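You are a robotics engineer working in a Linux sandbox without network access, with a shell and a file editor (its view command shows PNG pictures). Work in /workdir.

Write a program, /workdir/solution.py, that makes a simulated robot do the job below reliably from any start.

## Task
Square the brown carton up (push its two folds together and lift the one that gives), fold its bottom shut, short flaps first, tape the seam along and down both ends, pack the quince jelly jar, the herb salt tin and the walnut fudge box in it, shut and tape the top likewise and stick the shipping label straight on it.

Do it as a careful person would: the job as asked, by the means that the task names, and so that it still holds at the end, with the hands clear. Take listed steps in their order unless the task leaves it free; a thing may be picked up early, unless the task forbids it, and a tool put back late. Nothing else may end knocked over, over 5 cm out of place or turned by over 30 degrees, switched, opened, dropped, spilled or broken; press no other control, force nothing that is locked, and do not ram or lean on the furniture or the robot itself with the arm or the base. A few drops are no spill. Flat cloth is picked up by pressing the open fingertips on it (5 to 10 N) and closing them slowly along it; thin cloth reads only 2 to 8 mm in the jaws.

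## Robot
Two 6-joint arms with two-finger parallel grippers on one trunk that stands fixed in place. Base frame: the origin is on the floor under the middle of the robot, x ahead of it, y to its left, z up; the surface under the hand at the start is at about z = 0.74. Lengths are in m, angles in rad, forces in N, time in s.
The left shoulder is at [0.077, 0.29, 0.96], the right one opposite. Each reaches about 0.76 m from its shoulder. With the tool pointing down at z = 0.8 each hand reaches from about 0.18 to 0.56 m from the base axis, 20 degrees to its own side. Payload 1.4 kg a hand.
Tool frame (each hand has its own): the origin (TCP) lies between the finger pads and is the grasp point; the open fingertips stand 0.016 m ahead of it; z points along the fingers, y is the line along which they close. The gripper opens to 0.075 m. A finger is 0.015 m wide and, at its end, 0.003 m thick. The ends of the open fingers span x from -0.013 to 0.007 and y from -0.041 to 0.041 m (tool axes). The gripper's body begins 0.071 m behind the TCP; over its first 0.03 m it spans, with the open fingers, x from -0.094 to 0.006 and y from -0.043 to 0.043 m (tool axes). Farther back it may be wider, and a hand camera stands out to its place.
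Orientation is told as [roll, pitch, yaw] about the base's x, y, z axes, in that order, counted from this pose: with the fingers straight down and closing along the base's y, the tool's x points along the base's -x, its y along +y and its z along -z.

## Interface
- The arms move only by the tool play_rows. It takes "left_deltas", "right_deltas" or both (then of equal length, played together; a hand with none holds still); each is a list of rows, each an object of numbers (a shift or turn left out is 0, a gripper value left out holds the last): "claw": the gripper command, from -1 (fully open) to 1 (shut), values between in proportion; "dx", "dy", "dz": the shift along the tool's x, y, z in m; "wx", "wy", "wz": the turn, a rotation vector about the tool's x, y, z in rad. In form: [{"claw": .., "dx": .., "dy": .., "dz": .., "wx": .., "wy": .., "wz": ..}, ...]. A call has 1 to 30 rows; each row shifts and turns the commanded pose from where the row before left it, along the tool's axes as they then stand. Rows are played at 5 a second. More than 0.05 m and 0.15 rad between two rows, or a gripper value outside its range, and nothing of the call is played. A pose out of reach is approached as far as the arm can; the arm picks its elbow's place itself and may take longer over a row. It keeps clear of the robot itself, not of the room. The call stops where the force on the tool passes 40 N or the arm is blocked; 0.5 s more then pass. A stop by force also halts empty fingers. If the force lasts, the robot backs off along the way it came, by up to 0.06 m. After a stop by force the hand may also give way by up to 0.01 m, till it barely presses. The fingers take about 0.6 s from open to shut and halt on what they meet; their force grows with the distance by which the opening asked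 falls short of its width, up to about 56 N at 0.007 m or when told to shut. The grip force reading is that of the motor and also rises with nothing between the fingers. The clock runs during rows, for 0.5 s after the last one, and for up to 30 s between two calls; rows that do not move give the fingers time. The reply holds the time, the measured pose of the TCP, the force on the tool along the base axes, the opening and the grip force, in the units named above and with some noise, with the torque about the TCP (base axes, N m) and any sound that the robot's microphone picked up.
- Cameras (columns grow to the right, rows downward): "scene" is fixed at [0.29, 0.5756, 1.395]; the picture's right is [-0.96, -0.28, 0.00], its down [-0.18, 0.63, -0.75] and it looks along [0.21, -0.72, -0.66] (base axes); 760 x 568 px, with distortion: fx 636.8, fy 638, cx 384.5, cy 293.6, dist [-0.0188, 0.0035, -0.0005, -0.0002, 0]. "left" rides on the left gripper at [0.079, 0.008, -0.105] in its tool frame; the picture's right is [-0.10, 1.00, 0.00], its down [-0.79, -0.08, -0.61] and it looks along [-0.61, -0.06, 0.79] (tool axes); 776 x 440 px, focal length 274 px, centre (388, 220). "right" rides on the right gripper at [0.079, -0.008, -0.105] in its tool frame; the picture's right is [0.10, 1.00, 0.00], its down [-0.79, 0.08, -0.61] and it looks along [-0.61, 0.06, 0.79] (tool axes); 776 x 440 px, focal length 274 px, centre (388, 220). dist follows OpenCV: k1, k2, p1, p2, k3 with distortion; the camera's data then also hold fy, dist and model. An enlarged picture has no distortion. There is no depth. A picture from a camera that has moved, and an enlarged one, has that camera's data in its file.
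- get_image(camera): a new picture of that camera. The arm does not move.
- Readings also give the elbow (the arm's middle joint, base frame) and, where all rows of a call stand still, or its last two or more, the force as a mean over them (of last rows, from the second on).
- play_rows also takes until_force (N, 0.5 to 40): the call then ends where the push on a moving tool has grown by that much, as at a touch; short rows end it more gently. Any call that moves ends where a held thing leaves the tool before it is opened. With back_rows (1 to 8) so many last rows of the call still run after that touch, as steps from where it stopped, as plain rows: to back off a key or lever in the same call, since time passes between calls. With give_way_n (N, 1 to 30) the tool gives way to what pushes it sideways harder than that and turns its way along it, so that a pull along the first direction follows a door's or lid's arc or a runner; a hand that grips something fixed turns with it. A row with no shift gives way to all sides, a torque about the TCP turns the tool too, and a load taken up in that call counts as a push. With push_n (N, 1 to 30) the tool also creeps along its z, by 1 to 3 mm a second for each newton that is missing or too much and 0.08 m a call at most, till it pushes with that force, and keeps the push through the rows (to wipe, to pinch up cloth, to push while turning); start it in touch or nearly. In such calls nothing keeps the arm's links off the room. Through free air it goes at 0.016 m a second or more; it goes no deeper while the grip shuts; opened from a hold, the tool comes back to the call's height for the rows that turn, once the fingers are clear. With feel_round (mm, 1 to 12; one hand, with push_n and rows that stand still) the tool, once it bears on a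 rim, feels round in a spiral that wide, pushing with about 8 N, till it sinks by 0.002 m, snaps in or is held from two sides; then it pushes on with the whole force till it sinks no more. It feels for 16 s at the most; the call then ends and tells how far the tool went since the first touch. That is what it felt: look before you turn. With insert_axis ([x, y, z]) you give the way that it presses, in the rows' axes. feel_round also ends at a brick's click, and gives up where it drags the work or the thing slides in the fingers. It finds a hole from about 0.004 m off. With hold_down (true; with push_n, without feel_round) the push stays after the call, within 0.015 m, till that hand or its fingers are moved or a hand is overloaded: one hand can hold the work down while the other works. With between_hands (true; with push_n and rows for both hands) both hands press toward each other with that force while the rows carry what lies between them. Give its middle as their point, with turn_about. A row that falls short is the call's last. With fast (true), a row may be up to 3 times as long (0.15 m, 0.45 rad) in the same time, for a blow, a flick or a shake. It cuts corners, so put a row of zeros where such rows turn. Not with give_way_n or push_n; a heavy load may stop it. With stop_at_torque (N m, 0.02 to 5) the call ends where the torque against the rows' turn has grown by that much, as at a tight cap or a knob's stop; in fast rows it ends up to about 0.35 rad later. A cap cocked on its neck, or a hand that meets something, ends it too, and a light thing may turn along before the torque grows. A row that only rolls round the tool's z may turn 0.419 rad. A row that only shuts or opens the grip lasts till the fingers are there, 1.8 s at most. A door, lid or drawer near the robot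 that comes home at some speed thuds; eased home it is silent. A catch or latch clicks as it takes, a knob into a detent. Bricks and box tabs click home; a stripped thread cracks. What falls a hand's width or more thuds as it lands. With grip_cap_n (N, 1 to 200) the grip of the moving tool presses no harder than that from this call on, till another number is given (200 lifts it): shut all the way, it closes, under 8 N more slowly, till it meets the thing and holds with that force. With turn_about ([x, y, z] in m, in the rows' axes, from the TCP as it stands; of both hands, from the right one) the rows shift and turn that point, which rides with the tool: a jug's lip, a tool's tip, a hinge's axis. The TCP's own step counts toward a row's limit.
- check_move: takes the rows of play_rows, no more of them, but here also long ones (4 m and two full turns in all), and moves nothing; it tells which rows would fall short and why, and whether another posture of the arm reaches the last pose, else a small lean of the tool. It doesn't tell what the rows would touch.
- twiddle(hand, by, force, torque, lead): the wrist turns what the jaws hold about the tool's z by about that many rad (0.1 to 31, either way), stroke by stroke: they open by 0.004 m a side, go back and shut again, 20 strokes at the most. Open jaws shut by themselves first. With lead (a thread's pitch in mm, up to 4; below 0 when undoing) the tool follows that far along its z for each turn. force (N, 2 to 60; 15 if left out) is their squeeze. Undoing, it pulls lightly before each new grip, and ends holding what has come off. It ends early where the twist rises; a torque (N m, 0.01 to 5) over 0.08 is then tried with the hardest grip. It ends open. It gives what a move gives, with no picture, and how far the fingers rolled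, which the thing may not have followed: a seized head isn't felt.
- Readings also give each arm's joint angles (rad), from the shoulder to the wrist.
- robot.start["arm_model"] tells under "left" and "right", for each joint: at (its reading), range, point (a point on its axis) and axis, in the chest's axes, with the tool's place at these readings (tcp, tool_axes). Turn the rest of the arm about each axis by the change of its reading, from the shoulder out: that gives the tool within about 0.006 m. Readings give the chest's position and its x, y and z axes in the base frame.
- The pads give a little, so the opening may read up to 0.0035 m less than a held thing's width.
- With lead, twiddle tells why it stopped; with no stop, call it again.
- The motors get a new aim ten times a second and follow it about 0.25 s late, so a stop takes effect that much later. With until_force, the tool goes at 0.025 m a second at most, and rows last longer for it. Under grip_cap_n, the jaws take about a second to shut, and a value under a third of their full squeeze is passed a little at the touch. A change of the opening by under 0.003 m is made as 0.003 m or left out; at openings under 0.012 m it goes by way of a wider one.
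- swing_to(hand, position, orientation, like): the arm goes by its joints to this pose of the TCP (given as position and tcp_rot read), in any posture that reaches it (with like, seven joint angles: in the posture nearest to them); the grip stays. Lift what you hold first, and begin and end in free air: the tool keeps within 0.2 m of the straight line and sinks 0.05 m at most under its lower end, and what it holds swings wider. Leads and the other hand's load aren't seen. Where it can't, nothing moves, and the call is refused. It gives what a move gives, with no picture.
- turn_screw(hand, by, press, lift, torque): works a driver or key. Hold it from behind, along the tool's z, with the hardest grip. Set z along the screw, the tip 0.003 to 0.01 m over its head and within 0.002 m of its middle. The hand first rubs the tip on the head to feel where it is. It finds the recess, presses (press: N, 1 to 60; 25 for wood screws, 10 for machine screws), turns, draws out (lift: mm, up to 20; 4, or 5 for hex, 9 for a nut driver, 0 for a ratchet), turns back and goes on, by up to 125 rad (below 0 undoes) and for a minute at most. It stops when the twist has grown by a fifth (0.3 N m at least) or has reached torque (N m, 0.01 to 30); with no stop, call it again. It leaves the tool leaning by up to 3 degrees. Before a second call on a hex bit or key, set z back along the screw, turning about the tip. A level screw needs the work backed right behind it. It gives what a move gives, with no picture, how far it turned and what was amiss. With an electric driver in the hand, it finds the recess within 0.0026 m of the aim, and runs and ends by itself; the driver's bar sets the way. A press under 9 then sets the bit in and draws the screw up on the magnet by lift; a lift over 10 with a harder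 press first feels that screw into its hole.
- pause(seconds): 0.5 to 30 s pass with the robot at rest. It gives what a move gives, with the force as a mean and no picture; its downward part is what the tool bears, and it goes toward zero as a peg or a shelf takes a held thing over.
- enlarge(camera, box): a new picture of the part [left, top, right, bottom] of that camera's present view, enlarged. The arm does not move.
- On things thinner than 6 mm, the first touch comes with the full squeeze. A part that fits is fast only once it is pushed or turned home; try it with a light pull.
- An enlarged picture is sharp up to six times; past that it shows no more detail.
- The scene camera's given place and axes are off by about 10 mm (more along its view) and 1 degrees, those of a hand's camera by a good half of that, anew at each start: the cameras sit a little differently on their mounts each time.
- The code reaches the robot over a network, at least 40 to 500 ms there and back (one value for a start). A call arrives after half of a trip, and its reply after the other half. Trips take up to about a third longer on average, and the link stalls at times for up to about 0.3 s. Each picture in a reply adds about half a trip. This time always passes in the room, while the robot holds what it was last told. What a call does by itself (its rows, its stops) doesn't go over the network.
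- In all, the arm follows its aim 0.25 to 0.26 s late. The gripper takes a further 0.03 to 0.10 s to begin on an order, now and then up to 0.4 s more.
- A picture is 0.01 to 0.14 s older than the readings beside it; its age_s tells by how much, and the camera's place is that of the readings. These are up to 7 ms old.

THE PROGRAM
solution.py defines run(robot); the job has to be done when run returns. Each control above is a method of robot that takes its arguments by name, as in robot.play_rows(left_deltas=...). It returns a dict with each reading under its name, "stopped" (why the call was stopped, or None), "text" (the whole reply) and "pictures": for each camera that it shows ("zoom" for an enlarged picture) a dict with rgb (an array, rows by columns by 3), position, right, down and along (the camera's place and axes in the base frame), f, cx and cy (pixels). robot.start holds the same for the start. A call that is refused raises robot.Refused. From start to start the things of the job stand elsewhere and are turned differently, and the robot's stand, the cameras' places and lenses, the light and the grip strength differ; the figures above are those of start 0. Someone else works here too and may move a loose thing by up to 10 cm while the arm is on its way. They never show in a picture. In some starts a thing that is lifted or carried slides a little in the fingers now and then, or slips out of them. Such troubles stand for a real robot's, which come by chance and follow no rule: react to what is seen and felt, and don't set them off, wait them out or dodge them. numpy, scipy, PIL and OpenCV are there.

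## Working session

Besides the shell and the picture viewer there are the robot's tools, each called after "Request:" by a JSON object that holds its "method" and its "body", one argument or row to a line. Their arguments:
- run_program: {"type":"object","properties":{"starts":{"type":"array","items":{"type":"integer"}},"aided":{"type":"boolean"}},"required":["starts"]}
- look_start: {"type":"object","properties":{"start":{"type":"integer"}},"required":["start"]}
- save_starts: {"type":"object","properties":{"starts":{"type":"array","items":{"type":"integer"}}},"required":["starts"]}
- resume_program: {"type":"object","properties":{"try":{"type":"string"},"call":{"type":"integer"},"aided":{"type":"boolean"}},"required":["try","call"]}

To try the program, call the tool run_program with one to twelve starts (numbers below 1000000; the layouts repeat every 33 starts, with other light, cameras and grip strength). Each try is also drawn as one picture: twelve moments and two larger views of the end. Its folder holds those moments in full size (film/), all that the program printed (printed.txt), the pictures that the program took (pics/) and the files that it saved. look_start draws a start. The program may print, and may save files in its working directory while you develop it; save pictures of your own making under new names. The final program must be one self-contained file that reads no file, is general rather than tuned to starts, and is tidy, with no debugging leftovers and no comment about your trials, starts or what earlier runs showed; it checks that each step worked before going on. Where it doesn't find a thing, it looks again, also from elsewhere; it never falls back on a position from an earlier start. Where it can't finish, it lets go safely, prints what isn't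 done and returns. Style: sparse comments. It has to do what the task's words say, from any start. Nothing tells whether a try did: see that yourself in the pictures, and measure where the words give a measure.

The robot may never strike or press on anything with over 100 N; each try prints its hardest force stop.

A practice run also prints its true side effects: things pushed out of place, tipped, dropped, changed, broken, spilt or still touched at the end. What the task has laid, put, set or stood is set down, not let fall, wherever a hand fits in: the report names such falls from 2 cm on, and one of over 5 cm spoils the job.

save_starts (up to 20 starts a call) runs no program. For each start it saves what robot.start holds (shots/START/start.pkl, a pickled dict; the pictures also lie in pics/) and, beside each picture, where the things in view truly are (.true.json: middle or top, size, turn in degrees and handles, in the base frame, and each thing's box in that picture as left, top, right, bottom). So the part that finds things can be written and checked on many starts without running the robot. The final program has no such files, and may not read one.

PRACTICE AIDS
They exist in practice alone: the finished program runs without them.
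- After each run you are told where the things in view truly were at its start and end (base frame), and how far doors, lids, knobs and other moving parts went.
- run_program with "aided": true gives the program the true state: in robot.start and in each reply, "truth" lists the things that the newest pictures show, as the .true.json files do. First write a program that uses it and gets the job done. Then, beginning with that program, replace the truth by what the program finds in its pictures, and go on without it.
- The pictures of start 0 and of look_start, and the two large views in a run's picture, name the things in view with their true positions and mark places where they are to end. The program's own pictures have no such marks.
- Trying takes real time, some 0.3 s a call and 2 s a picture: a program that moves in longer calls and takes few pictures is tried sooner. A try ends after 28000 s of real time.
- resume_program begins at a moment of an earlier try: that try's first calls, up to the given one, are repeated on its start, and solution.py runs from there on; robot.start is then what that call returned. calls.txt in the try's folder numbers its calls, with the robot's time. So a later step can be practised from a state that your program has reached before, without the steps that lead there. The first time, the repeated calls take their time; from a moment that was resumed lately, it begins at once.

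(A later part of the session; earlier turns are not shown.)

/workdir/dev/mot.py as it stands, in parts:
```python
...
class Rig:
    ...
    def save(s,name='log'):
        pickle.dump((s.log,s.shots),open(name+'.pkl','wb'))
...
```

View /workdir/runs/097_start181/film.png

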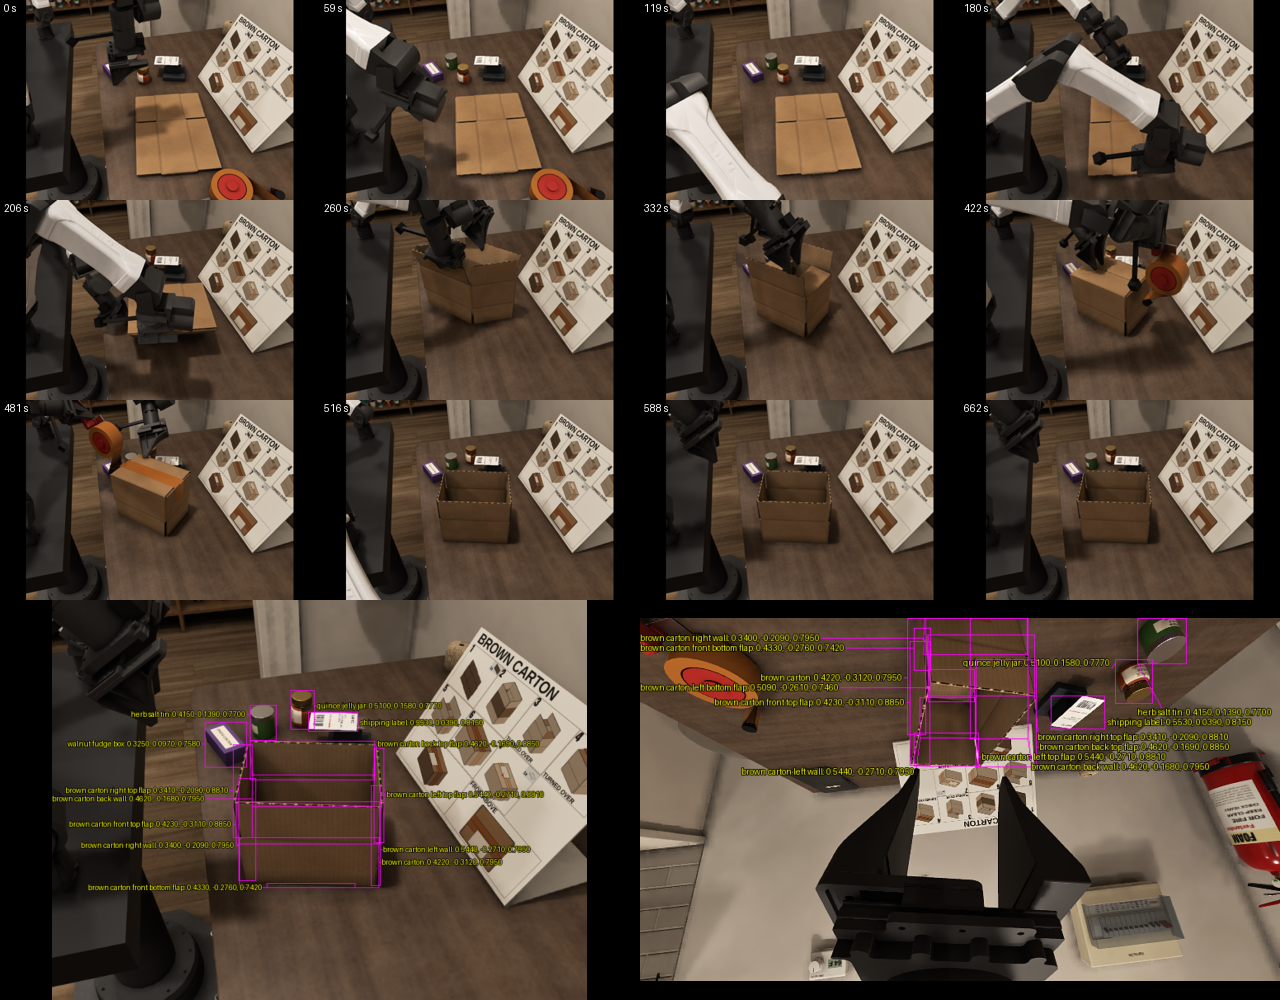

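```bash
cd /workdir && cat src/k_tape.py src/c_rig.py
```

```text
# ---------------------------------------------------------------- taping

# The roller's way: mm along the seam, mm over the lid, the handle's rise in degrees, N along, N up, and rows.
FAR_HALF = np.array([
    (-150, -48, 82, 0, 0, 0), (-135, -48, 84, 0, 0, 3), (-120.5, -48, 84, 1.5, 0, 4), (-120.5, -48, 84, 5.5, .5, 5),
    (-120.5, -35, 84, 5.5, .8, 3), (-120.5, -22, 84, 5.5, .8, 3), (-120.5, -8, 84, 5.5, .8, 3),
    (-120.5, -8, 84, 1.5, .5, 3), (-118.5, 6, 84, 1.5, .3, 2), (-110, 9, 83, 1.5, -.5, 2), (-110, 8.4, 82, 2.7, -5, 3),
    (-110, 9, 82, 1, -.5, 3), (-97, 13, 80, 1, 0, 3), (-97, 12, 80, .5, -6, 3), (-70, 12, 74, .5, -6, 4)])
NEAR_HALF = np.array([
    FAR_HALF[-1], (0, 12, 56, .5, -6, 7), (50, 12, 48, .5, -6, 5), (98, 12, 43, .5, -6, 5), (100, 12, 42, .5, -2, 2),
    (110, 8.4, 42, 0, -1.5, 2), (110, 8.4, 42, -1.8, -5, 3), (111, 9, 41, 0, -1, 3), (121.5, 3, 39, 0, -.3, 2),
    (120.5, -9, 36, -1, -.3, 2), (120.5, -9, 36, -5.5, -.5, 4), (120.5, -22, 31, -5.5, -.8, 3),
    (120.5, -33, 30, -5.5, -.8, 3), (120.5, -43, 30, -5.5, -.8, 3)])
CUTS = np.array([NEAR_HALF[-1], *((120.5, -46, rise, -4.5, -.3, 3) for rise in range(38, 69, 6))])
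BACKHAND = pose(ry(-rad(20)) @ axes(-EZ, EX), [-.045, -.017, .008]) @ shift(-TIP)
FOREHANDS = pose(ry(-rad(np.arange(10, 36, 6.0))) @ axes(-EZ, -EX), [-.06, -.017, .012]) @ shift(-TIP)


def gun_at(along, up, rise):
    """The gun's frame in the lid's."""
    R = ry(-rad(rise)) @ np.array([[-1.0, 0, 0], [0, 0, 1], [0, 1, 0]])
    return pose(R, np.array([along, 0, up]) / 1000) @ shift(-ROLLER)


def backhand_merit(rig, G):
    return rig['right'].best_of(BACKHAND[None], over(rig, 'gun', G), hand_points(.055), room=0.02)[1]


def reach_gun(rig):
    """Where the tape gun cannot be gripped as it lies, a fingertip swings its handle round toward the arm."""
    arm, hub = rig['right'], shift([.037, .0075, 0])
    for _ in range(6):
        G = rig.places['gun']
        askew = wrap(heading(G[:3, 3] - base_of('right')) - heading(G[:3, 0]))
        if askew < 1 and arm.best_of(FOREHANDS, over(rig, 'gun', G), hand_points(.055))[1] > 0.2:
            return G
        guns = G @ hub @ pose(rz(np.sign(askew) * rad([-12, 0, 18, 36]))) @ inv(hub)
        tips = guns @ shift([-.075, np.sign(askew) * .012 - .017, .026])
        stages = [(T, rig.solids(gun=solids_of('gun', gun))) for T, gun in zip(tips[1:], guns[1:])]
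        stages += [(raised(tips[0], up), rig.solids()) for up in (0, .05)]
        path = tips @ arm.choose('swing the tape gun round', stages, lambda R: 0.4 * np.arccos(-R[:, 2, 2]))
        rig.travel(right=raised(path[0], 0.05), jaws={'right': 0})
        rig.move(right=path, step=0.012)
        rig.note('gun', guns[-1])
        rig.move(right=[between(path[-1], path[-2], 0.5), raised(path[-2], 0.06)], step=0.02)
        rig.see('gun', 'right', closely=True)
    raise Failed('the tape gun lies out of reach')


def stage_gun(rig):
    """Lays the tape gun aside, turned so that the right hand can take it as it has to for taping."""
    G, points = reach_gun(rig), points_of('gun')
    x, y, yaw = grid(np.arange(.3, .53, .02), np.arange(-.74, -.5, .02), rad(np.arange(0, 61, 10)))
    spots = pose(rz(yaw), np.c_[x, y, 0 * x + TABLE])
    P = apply(spots, points[::2])
    busy = rings(SPOT[False], .2, [TABLE])
    if rig.carton.angle == FLAT:
        busy = np.vstack([busy, apply(flat_goal(rig), [[.3, -.1, 0], [.3, 0, 0], [.26, .12, 0]])])
    away = np.linalg.norm(P[:, :, None, :2] - busy[:, :2], axis=3).min((1, 2))
    cost = 8 * np.maximum(0, 0.1 - away) + np.hypot(x - .37, y + .66)
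    cost += 99 * ((rig.on_table(apply(spots, [.03, 0, 0])) < 0.05) | (rig.room(P, ['gun']).min(1) < 0.02))
    best = (-9, None, None)
    for k in np.argsort(cost)[:150]:
        if 1 - cost[k] > best[0] and (merit := backhand_merit(rig, spots[k])) > 0.3:
            stages = over(rig, 'gun', spots[k]) + over(rig, 'gun', G)
            j, other = rig['right'].best_of(FOREHANDS, stages, hand_points(.055))
            best = max(best, (min(merit, other) - cost[k], spots[k], j), key=lambda plan: plan[0])
    need(best[0] > -1, 'there is no room for the tape gun')
    pick_up(rig, 'right', 'gun', FOREHANDS, 0.1 * np.abs(np.arange(len(FOREHANDS)) - best[2]))
    if rig.home is None:
        rig.home = rig.places['gun']
    put_down(rig, 'right', best[1])
    rig.movable.discard('gun')


def return_gun(rig):
    reach_gun(rig)
    stages = over(rig, 'gun', rig.home)
    merits = [rig['right'].best_of(H[None], stages, hand_points(.055))[1] for H in FOREHANDS]
    pick_up(rig, 'right', 'gun', FOREHANDS, -np.array(merits))
    put_down(rig, 'right', rig.home)


def gun_sweep(rig, lid, H, legs, margin=0.0):
    """The right arm and the gun as solids at each leg, as they stand and, with a margin, as they are told to."""
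    arm, sweep, (width, _, _, weight, centre) = rig['right'], [], GRIPS['gun']
    for *place, along, up, _ in legs:
        G = lid @ gun_at(*place)
        q = arm.angles(G @ H)
        asked = leaning('right', q - arm.offsets, lid[:3, :3] @ [along, 0, up], apply(inv(H), ROLLER))
        asked = leaning('right', asked, EZ * weight, apply(inv(H), centre))
        sweep.append({**arm_solids('right', q, width, arm.footing), **solids_of('gun', G),
                      **told(grown(arm_solids('right', asked, width), margin))})
    return sweep


def roll_on(rig, lid, H, legs):
    """Goes from the first leg to the last, and lets the arm catch up after each."""
    for start, (*place, along, up, rows) in zip(legs, legs[1:]):
        path = [lid @ gun_at(*point) @ H for point in np.linspace(start[:3], place, int(rows) + 1)[1:]]
        rig.play({'right': path}, pushes={'right': lid[:3, :3] @ [along, 0, up]})
        rig.debug_roller(lid, H, place, along, up)


def cut_tape(rig, lid, H):
    """Tips the gun till the blade is heard to cut, and draws it off the wall."""
    for legs in zip(CUTS, CUTS[1:]):
        roll_on(rig, lid, H, legs)
        if rig.sounds[-1:] == ['snap'] and legs[1][2] > 45:
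            break
    along, up, rise = legs[1][:3]
    roll_on(rig, lid, H, [legs[1], (along, up, rise, 0, 0, 3), (along + 25, up, rise, 0, 0, 4)])


def hold_aside(rig, lid, H):
    """The left hand leaves the seam and holds the carton by the far edge of its lid."""
    arm, P = rig['left'], lid @ shift([.06, -.06, 0])
    sweep = gun_sweep(rig, lid, H, NEAR_HALF[:1])
    sweep += gun_sweep(rig, lid, H, [*NEAR_HALF[[2, 5, 8, 11, 13]], CUTS[5]], 0.025)
    hold = arm.choose('hold the carton', [(P, {**rig.solids(), **solids}, -EZ * 15) for solids in sweep],
                      lambda R: 0.4 * np.arccos(-R[:, 2, 2]))
    rig.press(left=0 * EZ)
    rig.move(left=raised(arm.aim, 0.025))
    arm.point = TIP
    rig.travel(left=raised(P @ hold, 0.025), jaws={'left': 0})
    rig.move(left=P @ hold, step=0.01, pushes={'left': -EZ * 3})
    rig.press(left=-EZ * 15)


def tape_cover(views, F, lengths):
    """How much of a stretch along the frame's x is seen to be redder than the card beside it; nan if out of sight."""
    along, across = np.meshgrid(lengths, (-.055, .055, -.008, .008))
    P, rises = apply(F, np.stack([along, across, 0 * along], -1)), []
    for view in views:
        if unit(view.eye - F[:3, 3]) @ F[:3, 2] > 0.3:
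            red = view.read(view.tinted((1, 0, 0), 1), P)
            rises.append(red[2:] - np.fmin(*red[:2]))
    rises = np.ma.median(np.ma.masked_invalid(np.reshape(rises, (-1, 2, len(lengths)))), 0) if rises else None
    return np.nan if rises is None or rises.count() < 0.7 * rises.size else (rises > 0.12).mean()


def taped(rig):
    """Whether tape is seen all along the seam and down both ends."""
    lid = rig.see_carton(rig.carton).lid()
    views = rig.glance(rig.carton.points())
    for hand, way, lengths in (('right', 0, np.arange(-.1, .101, .01)), ('right', -1, np.arange(-.005, .0151, .004)),
                               ('left', 1, np.arange(-.015, .0051, .004))):
        F = lid @ pose(ry(way * np.pi / 2), [way * (LONG / 2 + CARD), 0, -.025 * abs(way)])
        for aside in (0, .5, -.5):
            if np.isnan(tape_cover(views, F, lengths)):
                views += rig.visit(hand, F[:3, 3], aside * F[:3, 1] - F[:3, 2] - 0.7 * EZ, 0.26)
        rig.debug_tape(views, F, lengths)
        if tape_cover(views, F, lengths) < 0.8:
            return False
    return True


def tape(rig):
    """Shuts the long flaps and runs one strip up the far wall, along the seam and down the near wall."""
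    if backhand_merit(rig, rig.places['gun']) < 0.15:
        stage_gun(rig)
    lid = rig.carton.lid()
    lid = hold_shut(rig, gun_sweep(rig, lid, BACKHAND, FAR_HALF[[1, 6, 9, -1]])).lid()
    H = pick_up(rig, 'right', 'gun', BACKHAND[None])
    rig['right'].point = apply(inv(H), ROLLER)
    rig.travel(right=lid @ gun_at(*FAR_HALF[0, :3]) @ H)
    rig.settle('right')
    rig.press(left=-EZ * 17)
    rig.mark('ready%d' % rig.carton.upright())
    lay_strip(rig, lid, H)


def lay_strip(rig, lid, H):
    rig.sounds.clear()
    roll_on(rig, lid, H, FAR_HALF)
    hold_aside(rig, lid, H)
    roll_on(rig, lid, H, NEAR_HALF[:-1])
    whole = 'snap' not in rig.sounds
    roll_on(rig, lid, H, NEAR_HALF[-2:])
    cut_tape(rig, lid, H)
    rig.debug('cut')
    rig.press(left=0 * EZ)
    rig.move(left=raised(rig['left'].aim, 0.03))
    rig.debug('lifted')
    rig.travel(left=REST['left'])
    rig.debug('left gone')
    put_down(rig, 'right', rig.places['gun'])
    need(taped(rig) and whole, 'the tape does not run all the way')
# ---------------------------------------------------------------- moving

FRICTION = np.array([.006, .005, .007, .01, .012, .012])
BEARING = np.array([1, 2.7, 2.2, 1, 1, 1])
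PLAY = np.array([.003, .0025, .0015, .0015, .002, .002])
FLEX, HAND_WEIGHT, HAND_CENTRE = 0.1, 12.0, np.array([-.035, 0, -.1])


def timed(poses, step, turn):
    """Poses along a path, one a row, with a gentle start and end."""
    ends = np.r_[0, np.cumsum([max(d / step, a / turn, 1e-6) for d, a in map(gap, poses, poses[1:])])]
    for n in range(1, 999):
        k = np.arange(n)
        speed = np.minimum(1, np.minimum((k + 1) / 2, (n - k) ** 1.5 / 8))
        if speed.sum() >= ends[-1] or (n >= 3 and ends[-1] < 0.3):
            break
    places = np.interp(np.cumsum(speed) / speed.sum() * ends[-1], ends, np.arange(len(ends)))
    pieces = np.minimum(places.astype(int), len(poses) - 2)
    return [between(poses[i], poses[i + 1], t - i) for i, t in zip(pieces, places)]


class Arm(Limb):
    """One arm: turns wanted true poses and pushes into rows, allowing for offsets, friction and give."""

    def __init__(self, hand, reading):
        super().__init__(hand)
        self.point, self.mount, self.lag = TIP, np.eye(4), np.zeros(6)
        self.note(reading)
        self.carry()
        self.jaws = self.width
        self.lens = inv(self.read) @ camera_pose(reading['pictures'][hand])
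        self.sync()

    def note(self, reading):
        roll, pitch, yaw = reading[self.hand + '_tcp_rot']
        self.read = pose(rz(yaw) @ ry(pitch) @ rx(roll) @ DOWN, reading[self.hand + '_position'])
        self.width = reading[self.hand + '_width']

    def sync(self):
        self.trim, self.push = np.zeros(6), np.zeros(3)
        self.command, self.aim, self.doubt = self.read, self.now(), 1.0

    def state(self):
        return self.command, self.aim, self.lag, self.trim, self.push

    def restore(self, state):
        self.command, self.aim, self.lag, self.trim, self.push = state

    def realign(self):
        """After a free move, corrects the running sum of the rows by where the arm has come to rest."""
        if not self.weight:
            q = ik(self.hand, self.read)[0]
            self.command, self.doubt = between(self.command, fk(self.hand, q + self.drag(q)), self.doubt), 0.3

    def carry(self, points=(), weight=0.0, centre=TIP, held=None):
        """Notes a load: its shape and weight, and in held its name and the tool's pose on it."""
        self.load, self.weight, self.centre, self.held = np.reshape(points, (-1, 3)), weight, centre, held
        self.held_width = self.width

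    def lost_load(self):
        return self.held is not None and self.width < self.held_width - 0.012

    def points(self):
        return np.vstack([hand_points(self.jaws), self.load])

    def give(self, q, push):
        """How far the motors yield to the push and the load."""
        return leaning(self.hand, q, push, self.point) + leaning(self.hand, q, EZ * self.weight, self.centre) - 2 * q

    def own(self, q):
        return leaning(self.hand, q, EZ * HAND_WEIGHT, HAND_CENTRE) - q

    def slack(self, q, push):
        """How far the motors stand from the links."""
        return FLEX * (self.give(q, push) + self.own(q)) + self.lag * PLAY - self.offsets

    def drag(self, q):
        """How far friction and weight keep the motors from their command."""
        own = self.own(q)
        return self.lag * (FRICTION + 0.11 * np.abs(own * BEARING + self.give(q, self.push))) + 0.06 * own

    def joints(self):
        q = ik(self.hand, self.read)[0]
        return q - self.slack(q, self.push)

    def now(self):
        return self.tool(self.joints())

    def asked(self, T, push):
        """The angles to ask for, so that the tool stands at T and pushes so."""
        q = self.angles(T)
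        return q + self.give(q, push) + self.slack(q, push)

    def row(self, T):
        q = self.angles(T)
        step = q - self.angles(self.aim)
        self.aim = T
        self.lag = np.clip(self.lag + step / 0.002, -1, 1)
        self.trim = self.trim * np.exp(-np.abs(step) / 0.05)
        D = inv(self.command) @ fk(self.hand, self.asked(T, self.push) + self.drag(q) + self.trim)
        v = np.r_[D[:3, 3], logr(D[:3, :3])]
        v /= max(1, np.linalg.norm(v[:3]) / 0.0499, np.linalg.norm(v[3:]) / 0.1499)
        self.command = nudge(self.command, v)
        return dict(zip(('dx', 'dy', 'dz', 'wx', 'wy', 'wz'), map(float, v)))


class Rig:
    """Both arms, and the solids that they have to keep clear of."""

    def __init__(self, robot):
        self.robot = robot
        self.arms = {hand: Arm(hand, robot.start) for hand in HANDS}
        self.things, self.sounds = {}, []
        self.scene, self.scene_fix = robot.start['pictures']['scene'], np.eye(4)

    def __getitem__(self, hand):
        return self.arms[hand]

    def call(self, name, **arguments):
        reply = getattr(self.robot, name)(**arguments)
        if 'left_position' in reply:
            for arm in self.arms.values():
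                arm.note(reply)
        self.sounds += re.findall(r'\b(?:rip|snap)\b', reply['text'])
        return reply

    def solids(self, hand=None, without=(), **more):
        """All known solids; with a hand, those of the other arm too."""
        solids = dict(FIXTURES)
        for thing, parts in {**self.things, **more}.items():
            if thing not in without:
                solids.update({f'{thing} {name}': part for name, part in parts.items()})
        if hand:
            other = self[other_of(hand)]
            solids.update(arm_solids(other.hand, other.angles(other.aim), other.jaws, other.footing))
            solids.update(told(arm_solids(other.hand, ik(other.hand, other.command)[0], other.jaws)))
            if len(other.load):
                solids['load'] = box(other.aim, other.load.min(0), other.load.max(0))
        return solids

    def view(self, camera, around=None, margin=0.002):
        """A new picture. That of the scene is enlarged to the part that holds the given points."""
        if camera == 'scene':
            size = np.array(self.scene['rgb'].shape[1::-1])
            middle, half = size / 2, size / 2
            if around is not None:
                Y = apply(inv(self.scene_fix @ camera_pose(self.scene)), around)
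                pixels = Y[:, :2] / Y[:, 2:] * self.scene['f'] + [self.scene['cx'], self.scene['cy']]
                half = half * np.clip((np.ptp(pixels, axis=0) / size).max(), 0.25, 1)
                middle = np.clip((pixels.min(0) + pixels.max(0)) / 2, half, size - half)
            corners = [int(v) for v in np.r_[middle - half, middle + half]]
            data = self.call('enlarge', camera=camera, box=corners)['pictures']['zoom']
            T = self.scene_fix @ camera_pose(data)
        else:
            data, arm = self.call('get_image', camera=camera)['pictures'][camera], self[camera]
            arm.read = camera_pose(data) @ inv(arm.lens)
            T = arm.now() @ arm.mount @ arm.lens
        return View(camera, data, T, self.blockers(T[:3, 3], margin))

    def blockers(self, eye, margin=0.002):
        """The solids of the robot that may stand in a camera's way."""
        solids = []
        for hand, arm in self.arms.items():
            body = arm_solids(hand, arm.joints(), arm.width, arm.footing, np.linspace(.016, -.06, 12))
            solids += grown(body, margin).values()
            if len(arm.load):
                solids.append(box(arm.now(), arm.load.min(0), arm.load.max(0)))
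        return [solid for solid in solids if distance(solid, eye) > 0.012]

    def play(self, paths, jaws=None, pushes=None, late=False, **options):
        """Follows a pose a row with each hand, while its push goes over to the one given."""
        count = max(map(len, paths.values()))
        pushes = {hand: push if np.ndim(push) == 2 else np.linspace(self[hand].push, push, count + 1)[1:]
                  for hand, push in (pushes or {}).items()}
        for hand, path in paths.items():
            need(self[hand].solve(np.array(path))[1].min() > -0.02, f'the {hand} hand cannot reach')
        jaws = {hand: np.atleast_1d(widths) for hand, widths in (jaws or {}).items()}
        for hand, widths in jaws.items():
            self[hand].jaws = widths[-1]
        first = 0
        while first < count:
            rows, states = {hand + '_deltas': [] for hand in paths}, [{hand: self[hand].state() for hand in paths}]
            for i in range(first, min(count, first + 30)):
                for hand, path in paths.items():
                    arm = self[hand]
                    if hand in pushes:
                        arm.push = pushes[hand][min(i, len(pushes[hand]) - 1)]
                    row = arm.row(path[min(i, len(path) - 1)])
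                    if hand in jaws and (not late or i >= len(path) - 4):
                        row['claw'] = float(np.clip(1 - 2 * jaws[hand][min(i, len(jaws[hand]) - 1)] / OPEN, -1, 1))
                    rows[hand + '_deltas'].append(row)
                states.append({hand: self[hand].state() for hand in paths})
            reply = self.call('play_rows', **rows, **options)
            if reply['stopped']:
                first += self.stopped(reply['stopped'], states, jaws)
                count = max(count, first + 2)
            else:
                first += self.played(reply['text'], states)
            need(not any(arm.lost_load() for arm in self.arms.values()), 'a thing slipped out of the fingers')

    def played(self, text, states):
        """How many rows were played: one that falls short is the last, and it may only do so by a little."""
        shorts = re.findall(r'(\w+) hand out of reach.*?row (\d+).*?short by ([\d.]+) m and ([\d.]+) rad', text)
        row = min((int(found[1]) for found in shorts), default=len(states) - 1)
        for hand, state in states[row].items():
            self[hand].restore(state)
        for hand, _, *short in shorts:
            arm, before, short = self[hand], states[row - 1][hand][0], np.array(short, float)
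            missed = short @ [1, .1] / (np.dot(gap(arm.command, before), [1, .1]) + 1e-9)
            arm.command = between(arm.command, before, min(1, missed))
            if (short > [0.025, 0.14]).any():
                arm.aim = arm.now()
                raise Failed(f'the {hand} hand fell short')
        return row

    def stopped(self, reason, states, jaws):
        """The row to go on from, if all that stopped the call was that something touched by both fingers left them."""
        found = re.search(r'row (\d+) \((\w+) hand\): the held thing left', reason)
        if found and not any(self[hand].push.any() for hand in HANDS if hand not in states[0]):
            arm, row = self[found[2]], int(found[1])
            if not len(arm.load) and (arm.hand in jaws or arm.jaws > 0.001):
                for hand, state in states[row].items():
                    self[hand].restore((self[hand].read, *state[1:]))
                return row
        for arm in self.arms.values():
            arm.sync()
        raise Failed(f'the arm was stopped ({reason})')

    def move(self, step=0.035, turn=0.11, jaws=None, pushes=None, **goals):
        """Straight moves through the given pose or poses of each hand."""
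        paths = {hand: timed([self[hand].aim, *np.reshape(goal, (-1, 4, 4))], step, turn)
                 for hand, goal in goals.items()}
        self.play(paths, jaws, pushes)

    def together(self, goals, step=0.015, turn=0.09, jaws=None, pushes=None):
        """Like move, with the fingertips of both hands passing their poses at the same times."""
        ways = {hand: [T @ shift(TIP) for T in (self[hand].aim, *np.reshape(goal, (-1, 4, 4)))]
                for hand, goal in goals.items()}
        lengths = np.max([[max(d / step, a / turn) for d, a in map(gap, way, way[1:])] for way in ways.values()], 0)
        ends = np.r_[0, np.cumsum(lengths + 1e-6)]
        clock = [T[0, 3] for T in timed([np.eye(4), shift(EX * ends[-1])], 1, 1)]
        places = np.minimum(np.interp(clock, ends, np.arange(len(ends))), len(lengths) - 1e-9)
        self.play({hand: [between(way[int(t)], way[int(t) + 1], t % 1) @ shift(-TIP) for t in places]
                   for hand, way in ways.items()}, jaws, pushes)

    def press(self, rows=4, **pushes):
        self.play({hand: [self[hand].aim] * rows for hand in pushes}, pushes=pushes)

    def grip(self, hand, width, rows=1, **options):
        self.play({hand: [self[hand].aim] * rows}, {hand: width}, **options)

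    def path_to(self, hand, goal, jaws, solids):
        arm = self[hand]
        q, margin = arm.solve(goal)
        need(margin > 0, f'the {hand} hand cannot reach')
        points = np.vstack([arm.points(), hand_points(jaws)[:2 * len(FINGER)]])
        corners = route(arm, arm.angles(arm.aim), q, points, solids)
        need(corners, f'no free way for the {hand} hand')
        steps = [a + (b - a) * t for a, b in zip(corners, corners[1:]) for t in np.arange(12) / 12]
        return timed(list(arm.tool(np.array(steps + [q]))), 0.042, 0.13)

    def travel(self, jaws=None, without=(), **goals):
        """Takes the hands to their goals round all that is known, together where that is safe."""
        jaws = jaws or {}
        if len(goals) == 2:
            paths = {hand: self.path_to(hand, goal, jaws.get(hand, self[hand].jaws), self.solids(None, without))
                     for hand, goal in goals.items()}
            if self.apart(paths):
                self.sweep(paths, jaws)
                return
        for hand, goal in goals.items():
            path = self.path_to(hand, goal, jaws.get(hand, self[hand].jaws), self.solids(hand, without))
            self.sweep({hand: path}, jaws)

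    def sweep(self, paths, jaws):
        self.play(paths, {hand: jaws[hand] for hand in paths if hand in jaws}, dict.fromkeys(paths, 0 * EZ), late=True)
        for hand, path in paths.items():
            if len(path) > 4 and gap(self[hand].now(), self[hand].aim)[0] < 0.03:
                self[hand].realign()

    def apart(self, paths):
        arm = self['right']
        for i in range(max(map(len, paths.values()))):
            left, right = (paths[hand][min(i, len(paths[hand]) - 1)] for hand in HANDS)
            if arm.clearance(arm.angles(right)[None], arm.points(), self['left'].solids(left, OPEN))[0] < 0.025:
                return False
        return True

    def settle(self, *hands, tries=3, within=0.0022):
        """Takes out what friction has left of the way to the aim."""
        need(max(gap(self[h].now(), self[h].aim)[0] for h in hands) < 0.025, 'a hand is held up')
        for _ in range(tries):
            off = [h for h in hands if (np.array(gap(self[h].now(), self[h].aim)) > [within, 0.015]).any()]
            for arm in map(self.arms.get, off):
                miss = arm.angles(arm.aim) - arm.joints()
                onward = np.sign(miss) * arm.lag > 0.9
                large = np.abs(miss) > np.where(onward, 0.003, 0.004)
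                arm.trim = np.where(large, np.where(onward, arm.trim + 0.65 * miss, -0.3 * miss), arm.trim)
                arm.lag = np.where(large, np.sign(miss), arm.lag)
            if off:
                self.play({hand: [self[hand].aim] * 2 for hand in off})


def other_of(hand):
    return 'left' if hand == 'right' else 'right'
```

```bash
cd /workdir && cat src/b_arm.py; cat tmp/pics.py tmp/t51.py; ls runs/097_start181/pics | tail -60 | tr '\n' ' '; sed -n 286,297p runs/097_start181/calls.txt | cut -c1-200
```

```text
# ---------------------------------------------------------------- the arms

LOW = np.array([-2.583, -1.536, 0.035, -1.536, 0.035, -2.059])
HIGH = np.array([3.019, 2.059, 3.054, 1.536, 3.107, 2.059])
STIFFNESS = np.array([80, 80, 80, 10, 10, 10.0])
UPPER, FORE, BEND, WRIST = 0.264, 0.2523, 0.2402, 0.0737
FLANGE = np.array([0.0442, 0.0, 0.1665])
DOWN = np.diag([-1.0, 1.0, -1.0])
TIP = np.array([0.003, 0.0, 0.016])
OPEN = 0.075
LINK_POINTS = (np.linspace(.55, 1, 4), [1], np.linspace(.16, 1, 6), [.5, 1], [1])


def base_of(hand):
    return np.array([0.06, -0.3 * SIDE[hand], 0.96])


def chain(hand, q):
    """Tool pose, points along the arm from the shoulder to the wrist's motor, and the elbow's two sides."""
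    s = SIDE[hand]
    q = np.moveaxis(q, -1, 0)
    H = rz(s * q[0])
    shoulder = base_of(hand) + H[..., 0] * 0.02
    elbow = shoulder + (H @ ry(q[1]))[..., 2] * UPPER
    wrist = elbow + (H @ ry(q[1] + q[2] - BEND))[..., 2] * FORE
    F = H @ ry(q[1] + q[2] + q[3])
    end = wrist + F[..., 2] * WRIST
    R = F @ rx(s * (q[4] - np.pi / 2)) @ rz(s * q[5])
    forearm = elbow - (H @ ry(q[1] + q[2]))[..., 0] * FORE * np.sin(BEND)
    joints = (shoulder, elbow, forearm, wrist, end, end - F[..., 0] * 0.058)
    return pose(R, end + R @ FLANGE), joints, (elbow - H[..., 1] * 0.028, elbow + H[..., 1] * 0.028)


def fk(hand, q):
    return chain(hand, q)[0]


def ik(hand, T):
    """Joint angles, and how far they stay from their limits."""
    s, R = SIDE[hand], T[..., :3, :3]
    d = T[..., :3, 3] - R @ FLANGE - base_of(hand)
    swing = np.arctan2(d[..., 1], d[..., 0])
    Q = rz(-swing) @ R
    yaw = np.arcsin(np.clip(-Q[..., 1, 2], -1, 1))
    pitch = wrap(np.arctan2(Q[..., 0, 2], Q[..., 2, 2]) - 2.3) + 2.3
    M = rx(-yaw) @ ry(-pitch) @ Q
    r = np.hypot(d[..., 0], d[..., 1]) - 0.02 - WRIST * np.sin(pitch)
    z = d[..., 2] - WRIST * np.cos(pitch)
    span = np.hypot(r, z)
    bend = np.arccos(np.clip((span ** 2 - UPPER ** 2 - FORE ** 2) / (2 * UPPER * FORE), -1, 1))
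    lean = np.arctan2(r, z) - np.arctan2(FORE * np.sin(bend), UPPER + FORE * np.cos(bend))
    q = np.stack([s * swing, lean, bend + BEND, pitch - lean - bend - BEND, s * yaw + np.pi / 2,
                  s * np.arctan2(M[..., 1, 0], M[..., 0, 0])], -1)
    return q, np.minimum(np.minimum(q - LOW, HIGH - q).min(-1), (UPPER + FORE - span) * 10)


def levers(hand, q, point):
    """How a point of the tool moves with each joint."""
    P = apply(fk(hand, q[..., None, :] + np.r_[np.zeros((1, 6)), np.eye(6)] * 1e-6), point)
    return (P[..., 1:, :] - P[..., :1, :]) / 1e-6


def leaning(hand, q, push, point=TIP):
    """The angles that have to be asked of the soft joints for a push at q."""
    return q + levers(hand, q, point) @ push / STIFFNESS


# Sections of a finger: z, least x and thickness.
SECTIONS = np.array([[.016, -.002, .003], [0, -.018, .005], [-.02, -.038, .012], [-.037, -.057, .02],
                     [-.052, -.093, .025], [-.066, -.093, .025]])


def finger_points():
    points = []
    for z in (.016, .008, 0, -.008, -.016, -.025, -.034, -.043, -.052, -.064):
        x, thick = (np.interp(-z, -SECTIONS[:, 0], SECTIONS[:, k]) for k in (1, 2))
        points += [[u, y, z] for u in np.linspace(x, .007, 2 + int((.007 - x) / .016)) for y in (0, thick)]
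    return np.array(points)


FINGER = finger_points()
PALM = np.vstack([shell([-.095, -.042, -.086], [.007, .042, -.062], .018),
                  rings([-.044, 0], .029, np.arange(-.1, -.2, -.02), 10),
                  shell([.077, -.019, -.132], [.099, .019, -.11], .02),
                  [[x, 0, -.122] for x in np.arange(-.01, .08, .015)]])
SLAB = box(np.eye(4), [-.3, -.39, .8], [.163, .39, .896])
# The robot refuses a commanded pose that meets its own body; solids called 'told' are held against that pose.
FIXTURES = {'table': box(np.eye(4), [.2, -1, .6], [1.2, 1, TABLE]), 'slab': SLAB, 'told slab': SLAB,
            **{f'told {hand} base': cylinder(shift(base_of(hand)), .065, -.07, .05) for hand in HANDS}}
REST = {'left': fk('left', np.array([.3, -.75, 1.8, 1.3, 1.57, -.3])),
        'right': fk('right', np.array([.15, -.6, 1.85, 1.3, 1.57, .3]))}


def hand_points(width):
    finger = FINGER + EY * width / 2
    return np.vstack([finger, finger * [1, -1, 1], PALM])


def palm_solids(T, face):
    return [box(T, [-.095, -.042, -.086], [.007, .042, face]), box(T, [-.015, -.019, -.132], [.099, .019, -.11]),
            cylinder(T @ shift([-.044, 0, 0]), .03, -.2, -.08)]


def arm_solids(hand, q, width, footing=np.eye(4), cuts=(.016, 0, -.02, -.052)):
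    T, joints, elbow = chain(hand, q)
    T, joints, elbow = footing @ T, apply(footing, joints), apply(footing, elbow)
    solids = [rod(a, b, .042) for a, b in [*zip(joints, joints[1:]), elbow]] + palm_solids(T, cuts[-1])
    for z0, z1 in zip(cuts, cuts[1:]):
        x, thick = (np.interp(-max(z1, z0 - 0.017), -SECTIONS[:, 0], SECTIONS[:, k]) for k in (1, 2))
        solids += [box(T, [x, s * width / 2, z0], [.007, s * (width / 2 + thick), z1]) for s in (-1, 1)]
    return {f'{hand} arm {k}': solid for k, solid in enumerate(solids)}


def told(solids):
    return {'told ' + name: solid for name, solid in solids.items()}


def orientations(count=6000):
    """Rotations spread evenly (a super-Fibonacci spiral)."""
    k = np.arange(count) + 0.5
    r, s = np.sqrt(k / count), np.sqrt(1 - k / count)
    a, b = 2 * np.pi * k / np.sqrt(2), 2 * np.pi * k / 1.533751168755204
    return Rotation.from_quat(np.c_[r * np.sin(a), r * np.cos(a), s * np.sin(b), s * np.cos(b)]).as_matrix()


ORIENTATIONS = orientations()
WOBBLES = np.random.default_rng(0).normal(size=(60, 3))


def variants(R, *turns, weight=0.3):
    """R turned about each of the given axes by up to so many degrees either way, and a cost for each."""
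    options = np.reshape(R, (-1, 3, 3))
    cost = np.zeros(len(options))
    for axis, most in turns:
        angles = rad(np.linspace(-most, most, 1 + 2 * min(7, round(most / 6))))
        options = (rotv(angles[:, None] * unit(axis))[:, None] @ options).reshape(-1, 3, 3)
        cost = np.hypot(weight * angles[:, None] * (45 / most) ** 0.5, cost).ravel()
    return options, cost


class Limb:
    """Plans for one arm. Its links stand off the motors' angles by the offsets, and its base by the footing."""

    def __init__(self, hand):
        self.hand = hand
        self.adjust(np.zeros(6), np.eye(4))

    def adjust(self, offsets, footing):
        self.offsets, self.footing = offsets, footing
        self.low, self.high = LOW + np.maximum(offsets, 0), HIGH + np.minimum(offsets, 0)

    def tool(self, q):
        return self.footing @ fk(self.hand, q)

    def solve(self, T):
        """The links' angles, and how far they and the motors stay from their limits."""
        q, margin = ik(self.hand, inv(self.footing) @ T)
        return q, np.minimum(margin, np.minimum(q - self.low, self.high - q).min(-1))

    def angles(self, T):
        return self.solve(T)[0]

    def within_reach(self, T, margin=0.12):
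        """The pose, with the tool tipped away from the shoulder as far as the wrist needs it."""
        across = unit(np.cross(T[:3, 3] - base_of(self.hand), EZ))
        tipped = pose(rotv(rad(np.arange(0, 60, 2.0))[:, None] * across) @ T[:3, :3], T[:3, 3])
        return tipped[np.argmax(np.minimum(self.solve(tipped)[1], margin))]

    def solids(self, T, width, push=0 * EZ):
        """The arm with its tool at T, as it stands and as it is told to."""
        q = self.angles(T)
        return {**arm_solids(self.hand, q, width, self.footing),
                **told(arm_solids(self.hand, leaning(self.hand, q, push) - self.offsets, width))}

    def clearance(self, q, points, solids, grace=0.0, most=0.03, lean=0.0):
        """Least distance of the arm and of the tool's points from the solids, for each row of q."""
        def away(q, footing, names, most):
            T, joints, elbow = chain(self.hand, q)
            links = [a + (b - a) * t for a, b, span in zip(joints, joints[1:], LINK_POINTS) for t in span]
            T, links, least = footing @ T, apply(footing, np.stack([*elbow, *links], 1)), np.full(len(q), most)
            middle = apply(T, points.mean(0))
            for name in names:
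                if name != f'told {self.hand} base':
                    least = np.minimum(least, distance(solids[name], links).min(1) - .042)
                near = np.flatnonzero(distance(solids[name], middle) < radius + least)
                if len(near):
                    gaps = distance(solids[name], apply(T[near], points)) + grace
                    least[near] = np.minimum(least[near], gaps.min(1))
            return least

        radius = np.linalg.norm(points - points.mean(0), axis=1).max()
        guarded = {name for name in solids if name.startswith('told')}
        refused = away(q + lean - self.offsets, np.eye(4), guarded, most)
        return np.minimum(away(q, self.footing, solids.keys() - guarded, most), (refused + .006) * most / (most + .006))

    def best_of(self, options, stages, points, cost=0.0, room=0.012, grace=0.0):
        """The best way to hold the tool, and its merit (1 at best).

        stages: (frame, solids[, push]); the tool stands at frame @ option in each.
        """
        q, margin = self.solve(np.array([stage[0] for stage in stages])[:, None] @ options)
        lean = np.zeros(q.shape)
        for k, stage in enumerate(stages):
            if len(stage) > 2:
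                lean[k] = leaning(self.hand, q[k], stage[2]) - q[k]
                margin[k] = np.minimum(margin[k], self.solve(self.tool(q[k] + lean[k]))[1] + 0.15)
        reach = np.minimum(margin.min(0) / 0.3, 1)
        reach[np.abs(np.diff(q, axis=0)).max((0, 2), initial=0) > 2.5] = -1
        cost = np.broadcast_to(cost, reach.shape)
        order = np.argsort(cost - reach)
        best = (-np.inf, 0, -9.0)
        for part in np.array_split(order, 1 + len(order) // 24):
            merit = reach[part].copy()
            for k, (_, solids, *_) in enumerate(stages):
                alive = np.flatnonzero((merit - cost[part] > best[0]) & (merit > 0))
                if len(alive):
                    free = self.clearance(q[k, part[alive]], points, solids, grace, room, lean[k, part[alive]])
                    merit[alive] = np.minimum(merit[alive], free / room)
            k = np.argmax(merit - cost[part])
            if merit[k] - cost[part[k]] > best[0]:
                best = (merit[k] - cost[part[k]], part[k], merit[k])
        return best[1], best[2]

    def select(self, what, options, stages, points, cost=0.0, room=0.012):
        k, merit = self.best_of(options, stages, points, cost, room)
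        need(merit > 0.1, f'the {self.hand} hand finds no way to {what}')
        return k

    def choose(self, what, stages, cost):
        """The best way to touch the origins of the stages' frames with the shut fingertips."""
        points, options = hand_points(0), ORIENTATIONS
        grace = np.maximum(0, 0.02 - 0.4 * np.linalg.norm(points - TIP, axis=1))
        for spread in (0.1, 0.04, None):
            options = options[cost(options) < 1]
            holds = pose(options, -options @ TIP)
            k, merit = self.best_of(holds, stages, points, cost(options), 0.02, grace)
            if spread:
                options = options[k] @ rotv(np.r_[np.zeros((1, 3)), WOBBLES * spread])
        need(merit > 0.1, f'the {self.hand} hand finds no way to {what}')
        return holds[k]


def route(arm, start, goal, points, solids, room=0.022):
    """Joint angles that lead from start to goal clear of the solids, or None."""
    ends = np.array([start, goal])
    tight = np.minimum(room, arm.clearance(ends, points, solids) - 0.002)

    def free(a, b):
        q = a + (b - a) * np.linspace(0, 1, 2 + int(np.abs((b - a) * [2, 2, 2, 1, 1, .5]).max() / .05))[1:, None]
        away = np.abs(q[:, None] - ends).max(-1)
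        wanted = np.minimum(room, (tight + 0.04 * np.maximum(away - 0.1, 0)).min(1))
        return (arm.clearance(q, points, solids) >= wanted).all() and arm.tool(q)[:, 0, 3].min() > 0.17

    if free(start, goal):
        return [start, goal]
    random = np.random.default_rng(1)
    trees = [[start], [goal]]
    parents = [[None], [None]]

    def grow(side, target, steps):
        k = int(np.argmin(np.linalg.norm(np.array(trees[side]) - target, axis=1)))
        for _ in range(steps):
            d = target - trees[side][k]
            step = trees[side][k] + d * min(1, 0.3 / max(np.linalg.norm(d), 1e-9))
            if not free(trees[side][k], step):
                break
            trees[side].append(step)
            parents[side].append(k)
            k = len(trees[side]) - 1
            if np.allclose(step, target):
                return k, True
        return k, False

    for turn in range(1500):
        side = turn % 2
        middle = start + (goal - start) * random.random() + [0, -.2, -.1, 0, 0, 0]
        target = np.clip(middle + random.normal(size=6) * min(.7, .25 + turn / 300), arm.low + .12, arm.high - .12)
        target[2] = max(target[2], BEND + 0.35)
        k = grow(side, target, 2)[0]
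        j, met = grow(1 - side, trees[side][k], 20)
        if met:
            halves = []
            for tree, parent, i in zip(trees, parents, (j, k) if side else (k, j)):
                halves.append([])
                while i is not None:
                    halves[-1].append(tree[i])
                    i = parent[i]
            path = halves[0][::-1] + halves[1][1:]
            for _ in range(2):
                short, i = [start], 0
                while i < len(path) - 1:
                    i = next((j for j in range(len(path) - 1, i + 1, -1) if free(path[i], path[j])), i + 1)
                    short.append(path[i])
                path = [a + (b - a) * t for a, b in zip(short, short[1:]) for t in (0, .3, .7)] + [goal]
            return short
    return None
import sys,glob,os
L=[l.split() for l in open(f'/workdir/runs/{sys.argv[1]}/calls.txt') if l[0].isdigit()]
P=sorted(glob.glob(f'/workdir/runs/{sys.argv[1]}/pics/*.png')); C=[l for l in L if l[3] in('enlarge','get_image')]
print(' '.join(f"{c[0]}@{float(c[1]):.0f}:{os.path.basename(p)[:-4]}" for c,p in zip(C,P[-len(C):]) if int(sys.argv[2])<int(c[0])<int(sys.argv[3])))
import sys,os; sys.path.insert(0,'/workdir/dev')
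from lab import *
import __main__, lab
__main__.__dict__.update({k:v for k,v in lab.__dict__.items() if not k.startswith('__')})
out=[]
with open(f'/workdir/runs/{sys.argv[1]}/joints.pkl','rb') as f:
    while True:
        try: out.append(pickle.load(f))
        except EOFError: break
g=Lab.__new__(Lab); g.__dict__.update(pickle.load(open(f'/workdir/runs/{sys.argv[1]}/mark_s1.pkl','rb')))
for r in out:
    if int(sys.argv[2])<=r['n']<=int(sys.argv[3]):
        a=g[r['hand']]; T=a.tool(r['at']); A=a.tool(r['aim'])
        print(r['n'],r['hand'],r['who'],r['rows'],'at',mm(apply(T,TIP)),'e',mm(apply(T,TIP)-apply(A,TIP)),'z',T[:3,2].round(2),'F',r['F'])
340_zoom.json 340_zoom.png 341_left.json 341_left.png 343_scene.json 343_scene.png 352_zoom.json 352_zoom.png 353_left.json 353_left.png 354_right.json 354_right.png 356_right.json 356_right.png 361_scene.json 361_scene.png 376_zoom.json 376_zoom.png 377_left.json 377_left.png 378_right.json 378_right.png 380_right.json 380_right.png 385_scene.json 385_scene.png 400_zoom.json 400_zoom.png 401_left.json 401_left.png 402_right.json 402_right.png 405_scene.json 405_scene.png 416_zoom.json 416_zoom.png 417_left.json 417_left.png 418_right.json 418_right.png 421_scene.json 421_scene.png 430_zoom.json 430_zoom.png 431_left.json 431_left.png 432_right.json 432_right.png 433_zoom.json 433_zoom.png 434_left.json 434_left.png 435_right.json 435_right.png 436_zoom.json 436_zoom.png 437_left.json 437_left.png 438_right.json 438_right.png 286 476.9 s play_rows
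287 478.2 s play_rows
288 479.5 s play_rows
289 481.0 s play_rows
290 481.3 s get_image
291 482.9 s play_rows
292 484.2 s play_rows
293 484.4 s get_image
294 489.2 s play_rows
295 489.4 s get_image
296 496.9 s play_rows
297 499.1 s play_rows
```

```bash
cd /workdir && python tmp/pics.py 097_start181 286 300; python tmp/t51.py 097_start181 266 294; P=runs/097_start181/pics; python - <<'E'
from PIL import Image
import subprocess
names=subprocess.check_output('python tmp/pics.py 097_start181 286 297',shell=True).decode().split()
ims=[Image.open(f'/workdir/runs/097_start181/pics/{n.split(":")[1]}.png').crop((280,130,680,480)).resize((800,700)) for n in names[:2]]
o=Image.new('RGB',(1600,700))
for k,i in enumerate(ims): o.paste(i,(800*k,0))
o.save('tmp/m.png')
E
```

```text
290@481:322_scene 293@484:325_scene 295@489:327_scene
266 right roll_on.play 4 at [ 486 -194 1120] e [-1 -2  0] z [ 0.73  0.59 -0.34] F [3.7, -1.2, 4.4]
267 left press.play 4 at [ 413 -145  924] e [ 0 -1  2] z [ 0.49 -0.52 -0.7 ] F [0.5, 1.0, 2.6]
268 left move.play 3 at [ 415 -145  957] e [ 1 -1  9] z [ 0.49 -0.53 -0.69] F [-1.1, 1.4, -2.8]
269 left sweep.play 10 at [440 -86 949] e [-2  1  3] z [-0.02 -0.8  -0.61] F [-4.6, 2.2, -1.4]
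270 left move.play 5 at [438 -86 922] e [-4  1  1] z [-0.04 -0.81 -0.59] F [2.2, 0.5, 6.0]
271 left press.play 4 at [437 -88 926] e [-5 -1  5] z [-0.04 -0.81 -0.58] F [0.3, 0.7, 17.8]
272 right roll_on.play 7 at [ 397  -97 1106] e [-3  3  3] z [ 0.79  0.54 -0.29] F [2.6, 1.7, 3.0]
273 right roll_on.play 5 at [ 350  -44 1094] e [2 4 4] z [ 0.82  0.51 -0.26] F [1.1, -0.3, 4.1]
274 right roll_on.play 5 at [ 305    4 1082] e [-1  7  1] z [ 0.83  0.49 -0.25] F [-0.5, -2.0, -3.1]
275 right roll_on.play 2 at [ 301    7 1071] e [-3  7 -8] z [ 0.83  0.49 -0.26] F [1.7, 1.0, -1.8]
276 right roll_on.play 2 at [ 295    9 1070] e [-2  2 -5] z [ 0.84  0.47 -0.25] F [-0.4, -4.2, -7.3]
277 right roll_on.play 3 at [ 296    7 1066] e [ 0  0 -9] z [ 0.85  0.46 -0.26] F [-0.1, -2.2, -4.0]
278 right roll_on.play 3 at [ 295   10 1073] e [ 1  1 -1] z [ 0.85  0.46 -0.24] F [1.1, -1.6, -1.8]
279 right roll_on.play 2 at [ 284   20 1062] e [ 1 -1 -1] z [ 0.86  0.46 -0.23] F [0.4, -0.3, -1.3]
280 right roll_on.play 2 at [ 281   22 1044] e [ 2 -4 -1] z [ 0.87  0.44 -0.23] F [-0.1, -0.3, -1.8]
281 right roll_on.play 4 at [ 282   21 1047] e [ 3 -4  2] z [ 0.88  0.43 -0.2 ] F [-2.5, 3.6, -1.7]
282 right roll_on.play 3 at [ 273   28 1018] e [ 1 -5 -2] z [ 0.88  0.42 -0.2 ] F [-3.0, 3.6, -2.4]
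283 right roll_on.play 3 at [ 272   30 1006] e [ 2 -5  0] z [ 0.89  0.41 -0.18] F [-2.4, 3.2, -2.0]
284 right roll_on.play 3 at [272  30 998] e [ 2 -5  2] z [ 0.89  0.41 -0.18] F [-3.3, 2.6, -1.5]
285 right roll_on.play 3 at [ 286   16 1019] e [ 4 -6  6] z [ 0.88  0.43 -0.21] F [-3.3, 1.7, -6.8]
286 right roll_on.play 3 at [ 296    5 1029] e [ 4 -7  4] z [ 0.86  0.45 -0.24] F [-3.3, 3.2, -7.2]
287 right roll_on.play 3 at [ 307   -6 1039] e [ 3 -5  3] z [ 0.84  0.47 -0.27] F [-4.0, 3.0, -6.7]
288 right roll_on.play 3 at [ 306   -5 1038] e [ 2 -5  2] z [ 0.83  0.48 -0.28] F [0.1, 0.8, -7.5]
289 right roll_on.play 4 at [ 287   16 1037] e [ 0 -1  1] z [ 0.83  0.49 -0.28] F [-0.3, -5.7, -6.1]
291 left press.play 4 at [438 -87 921] e [-3  0  0] z [-0.04 -0.81 -0.59] F [1.2, 0.0, 1.5]
292 left move.play 3 at [441 -86 953] e [-1  1  1] z [-0.02 -0.8  -0.59] F [-0.6, 1.1, -2.7]
294 left sweep.play 17 at [ 229  263 1116] e [-1  1  1] z [ 0.69 -0.21 -0.7 ] F [0.1, -1.4, 2.3]
```

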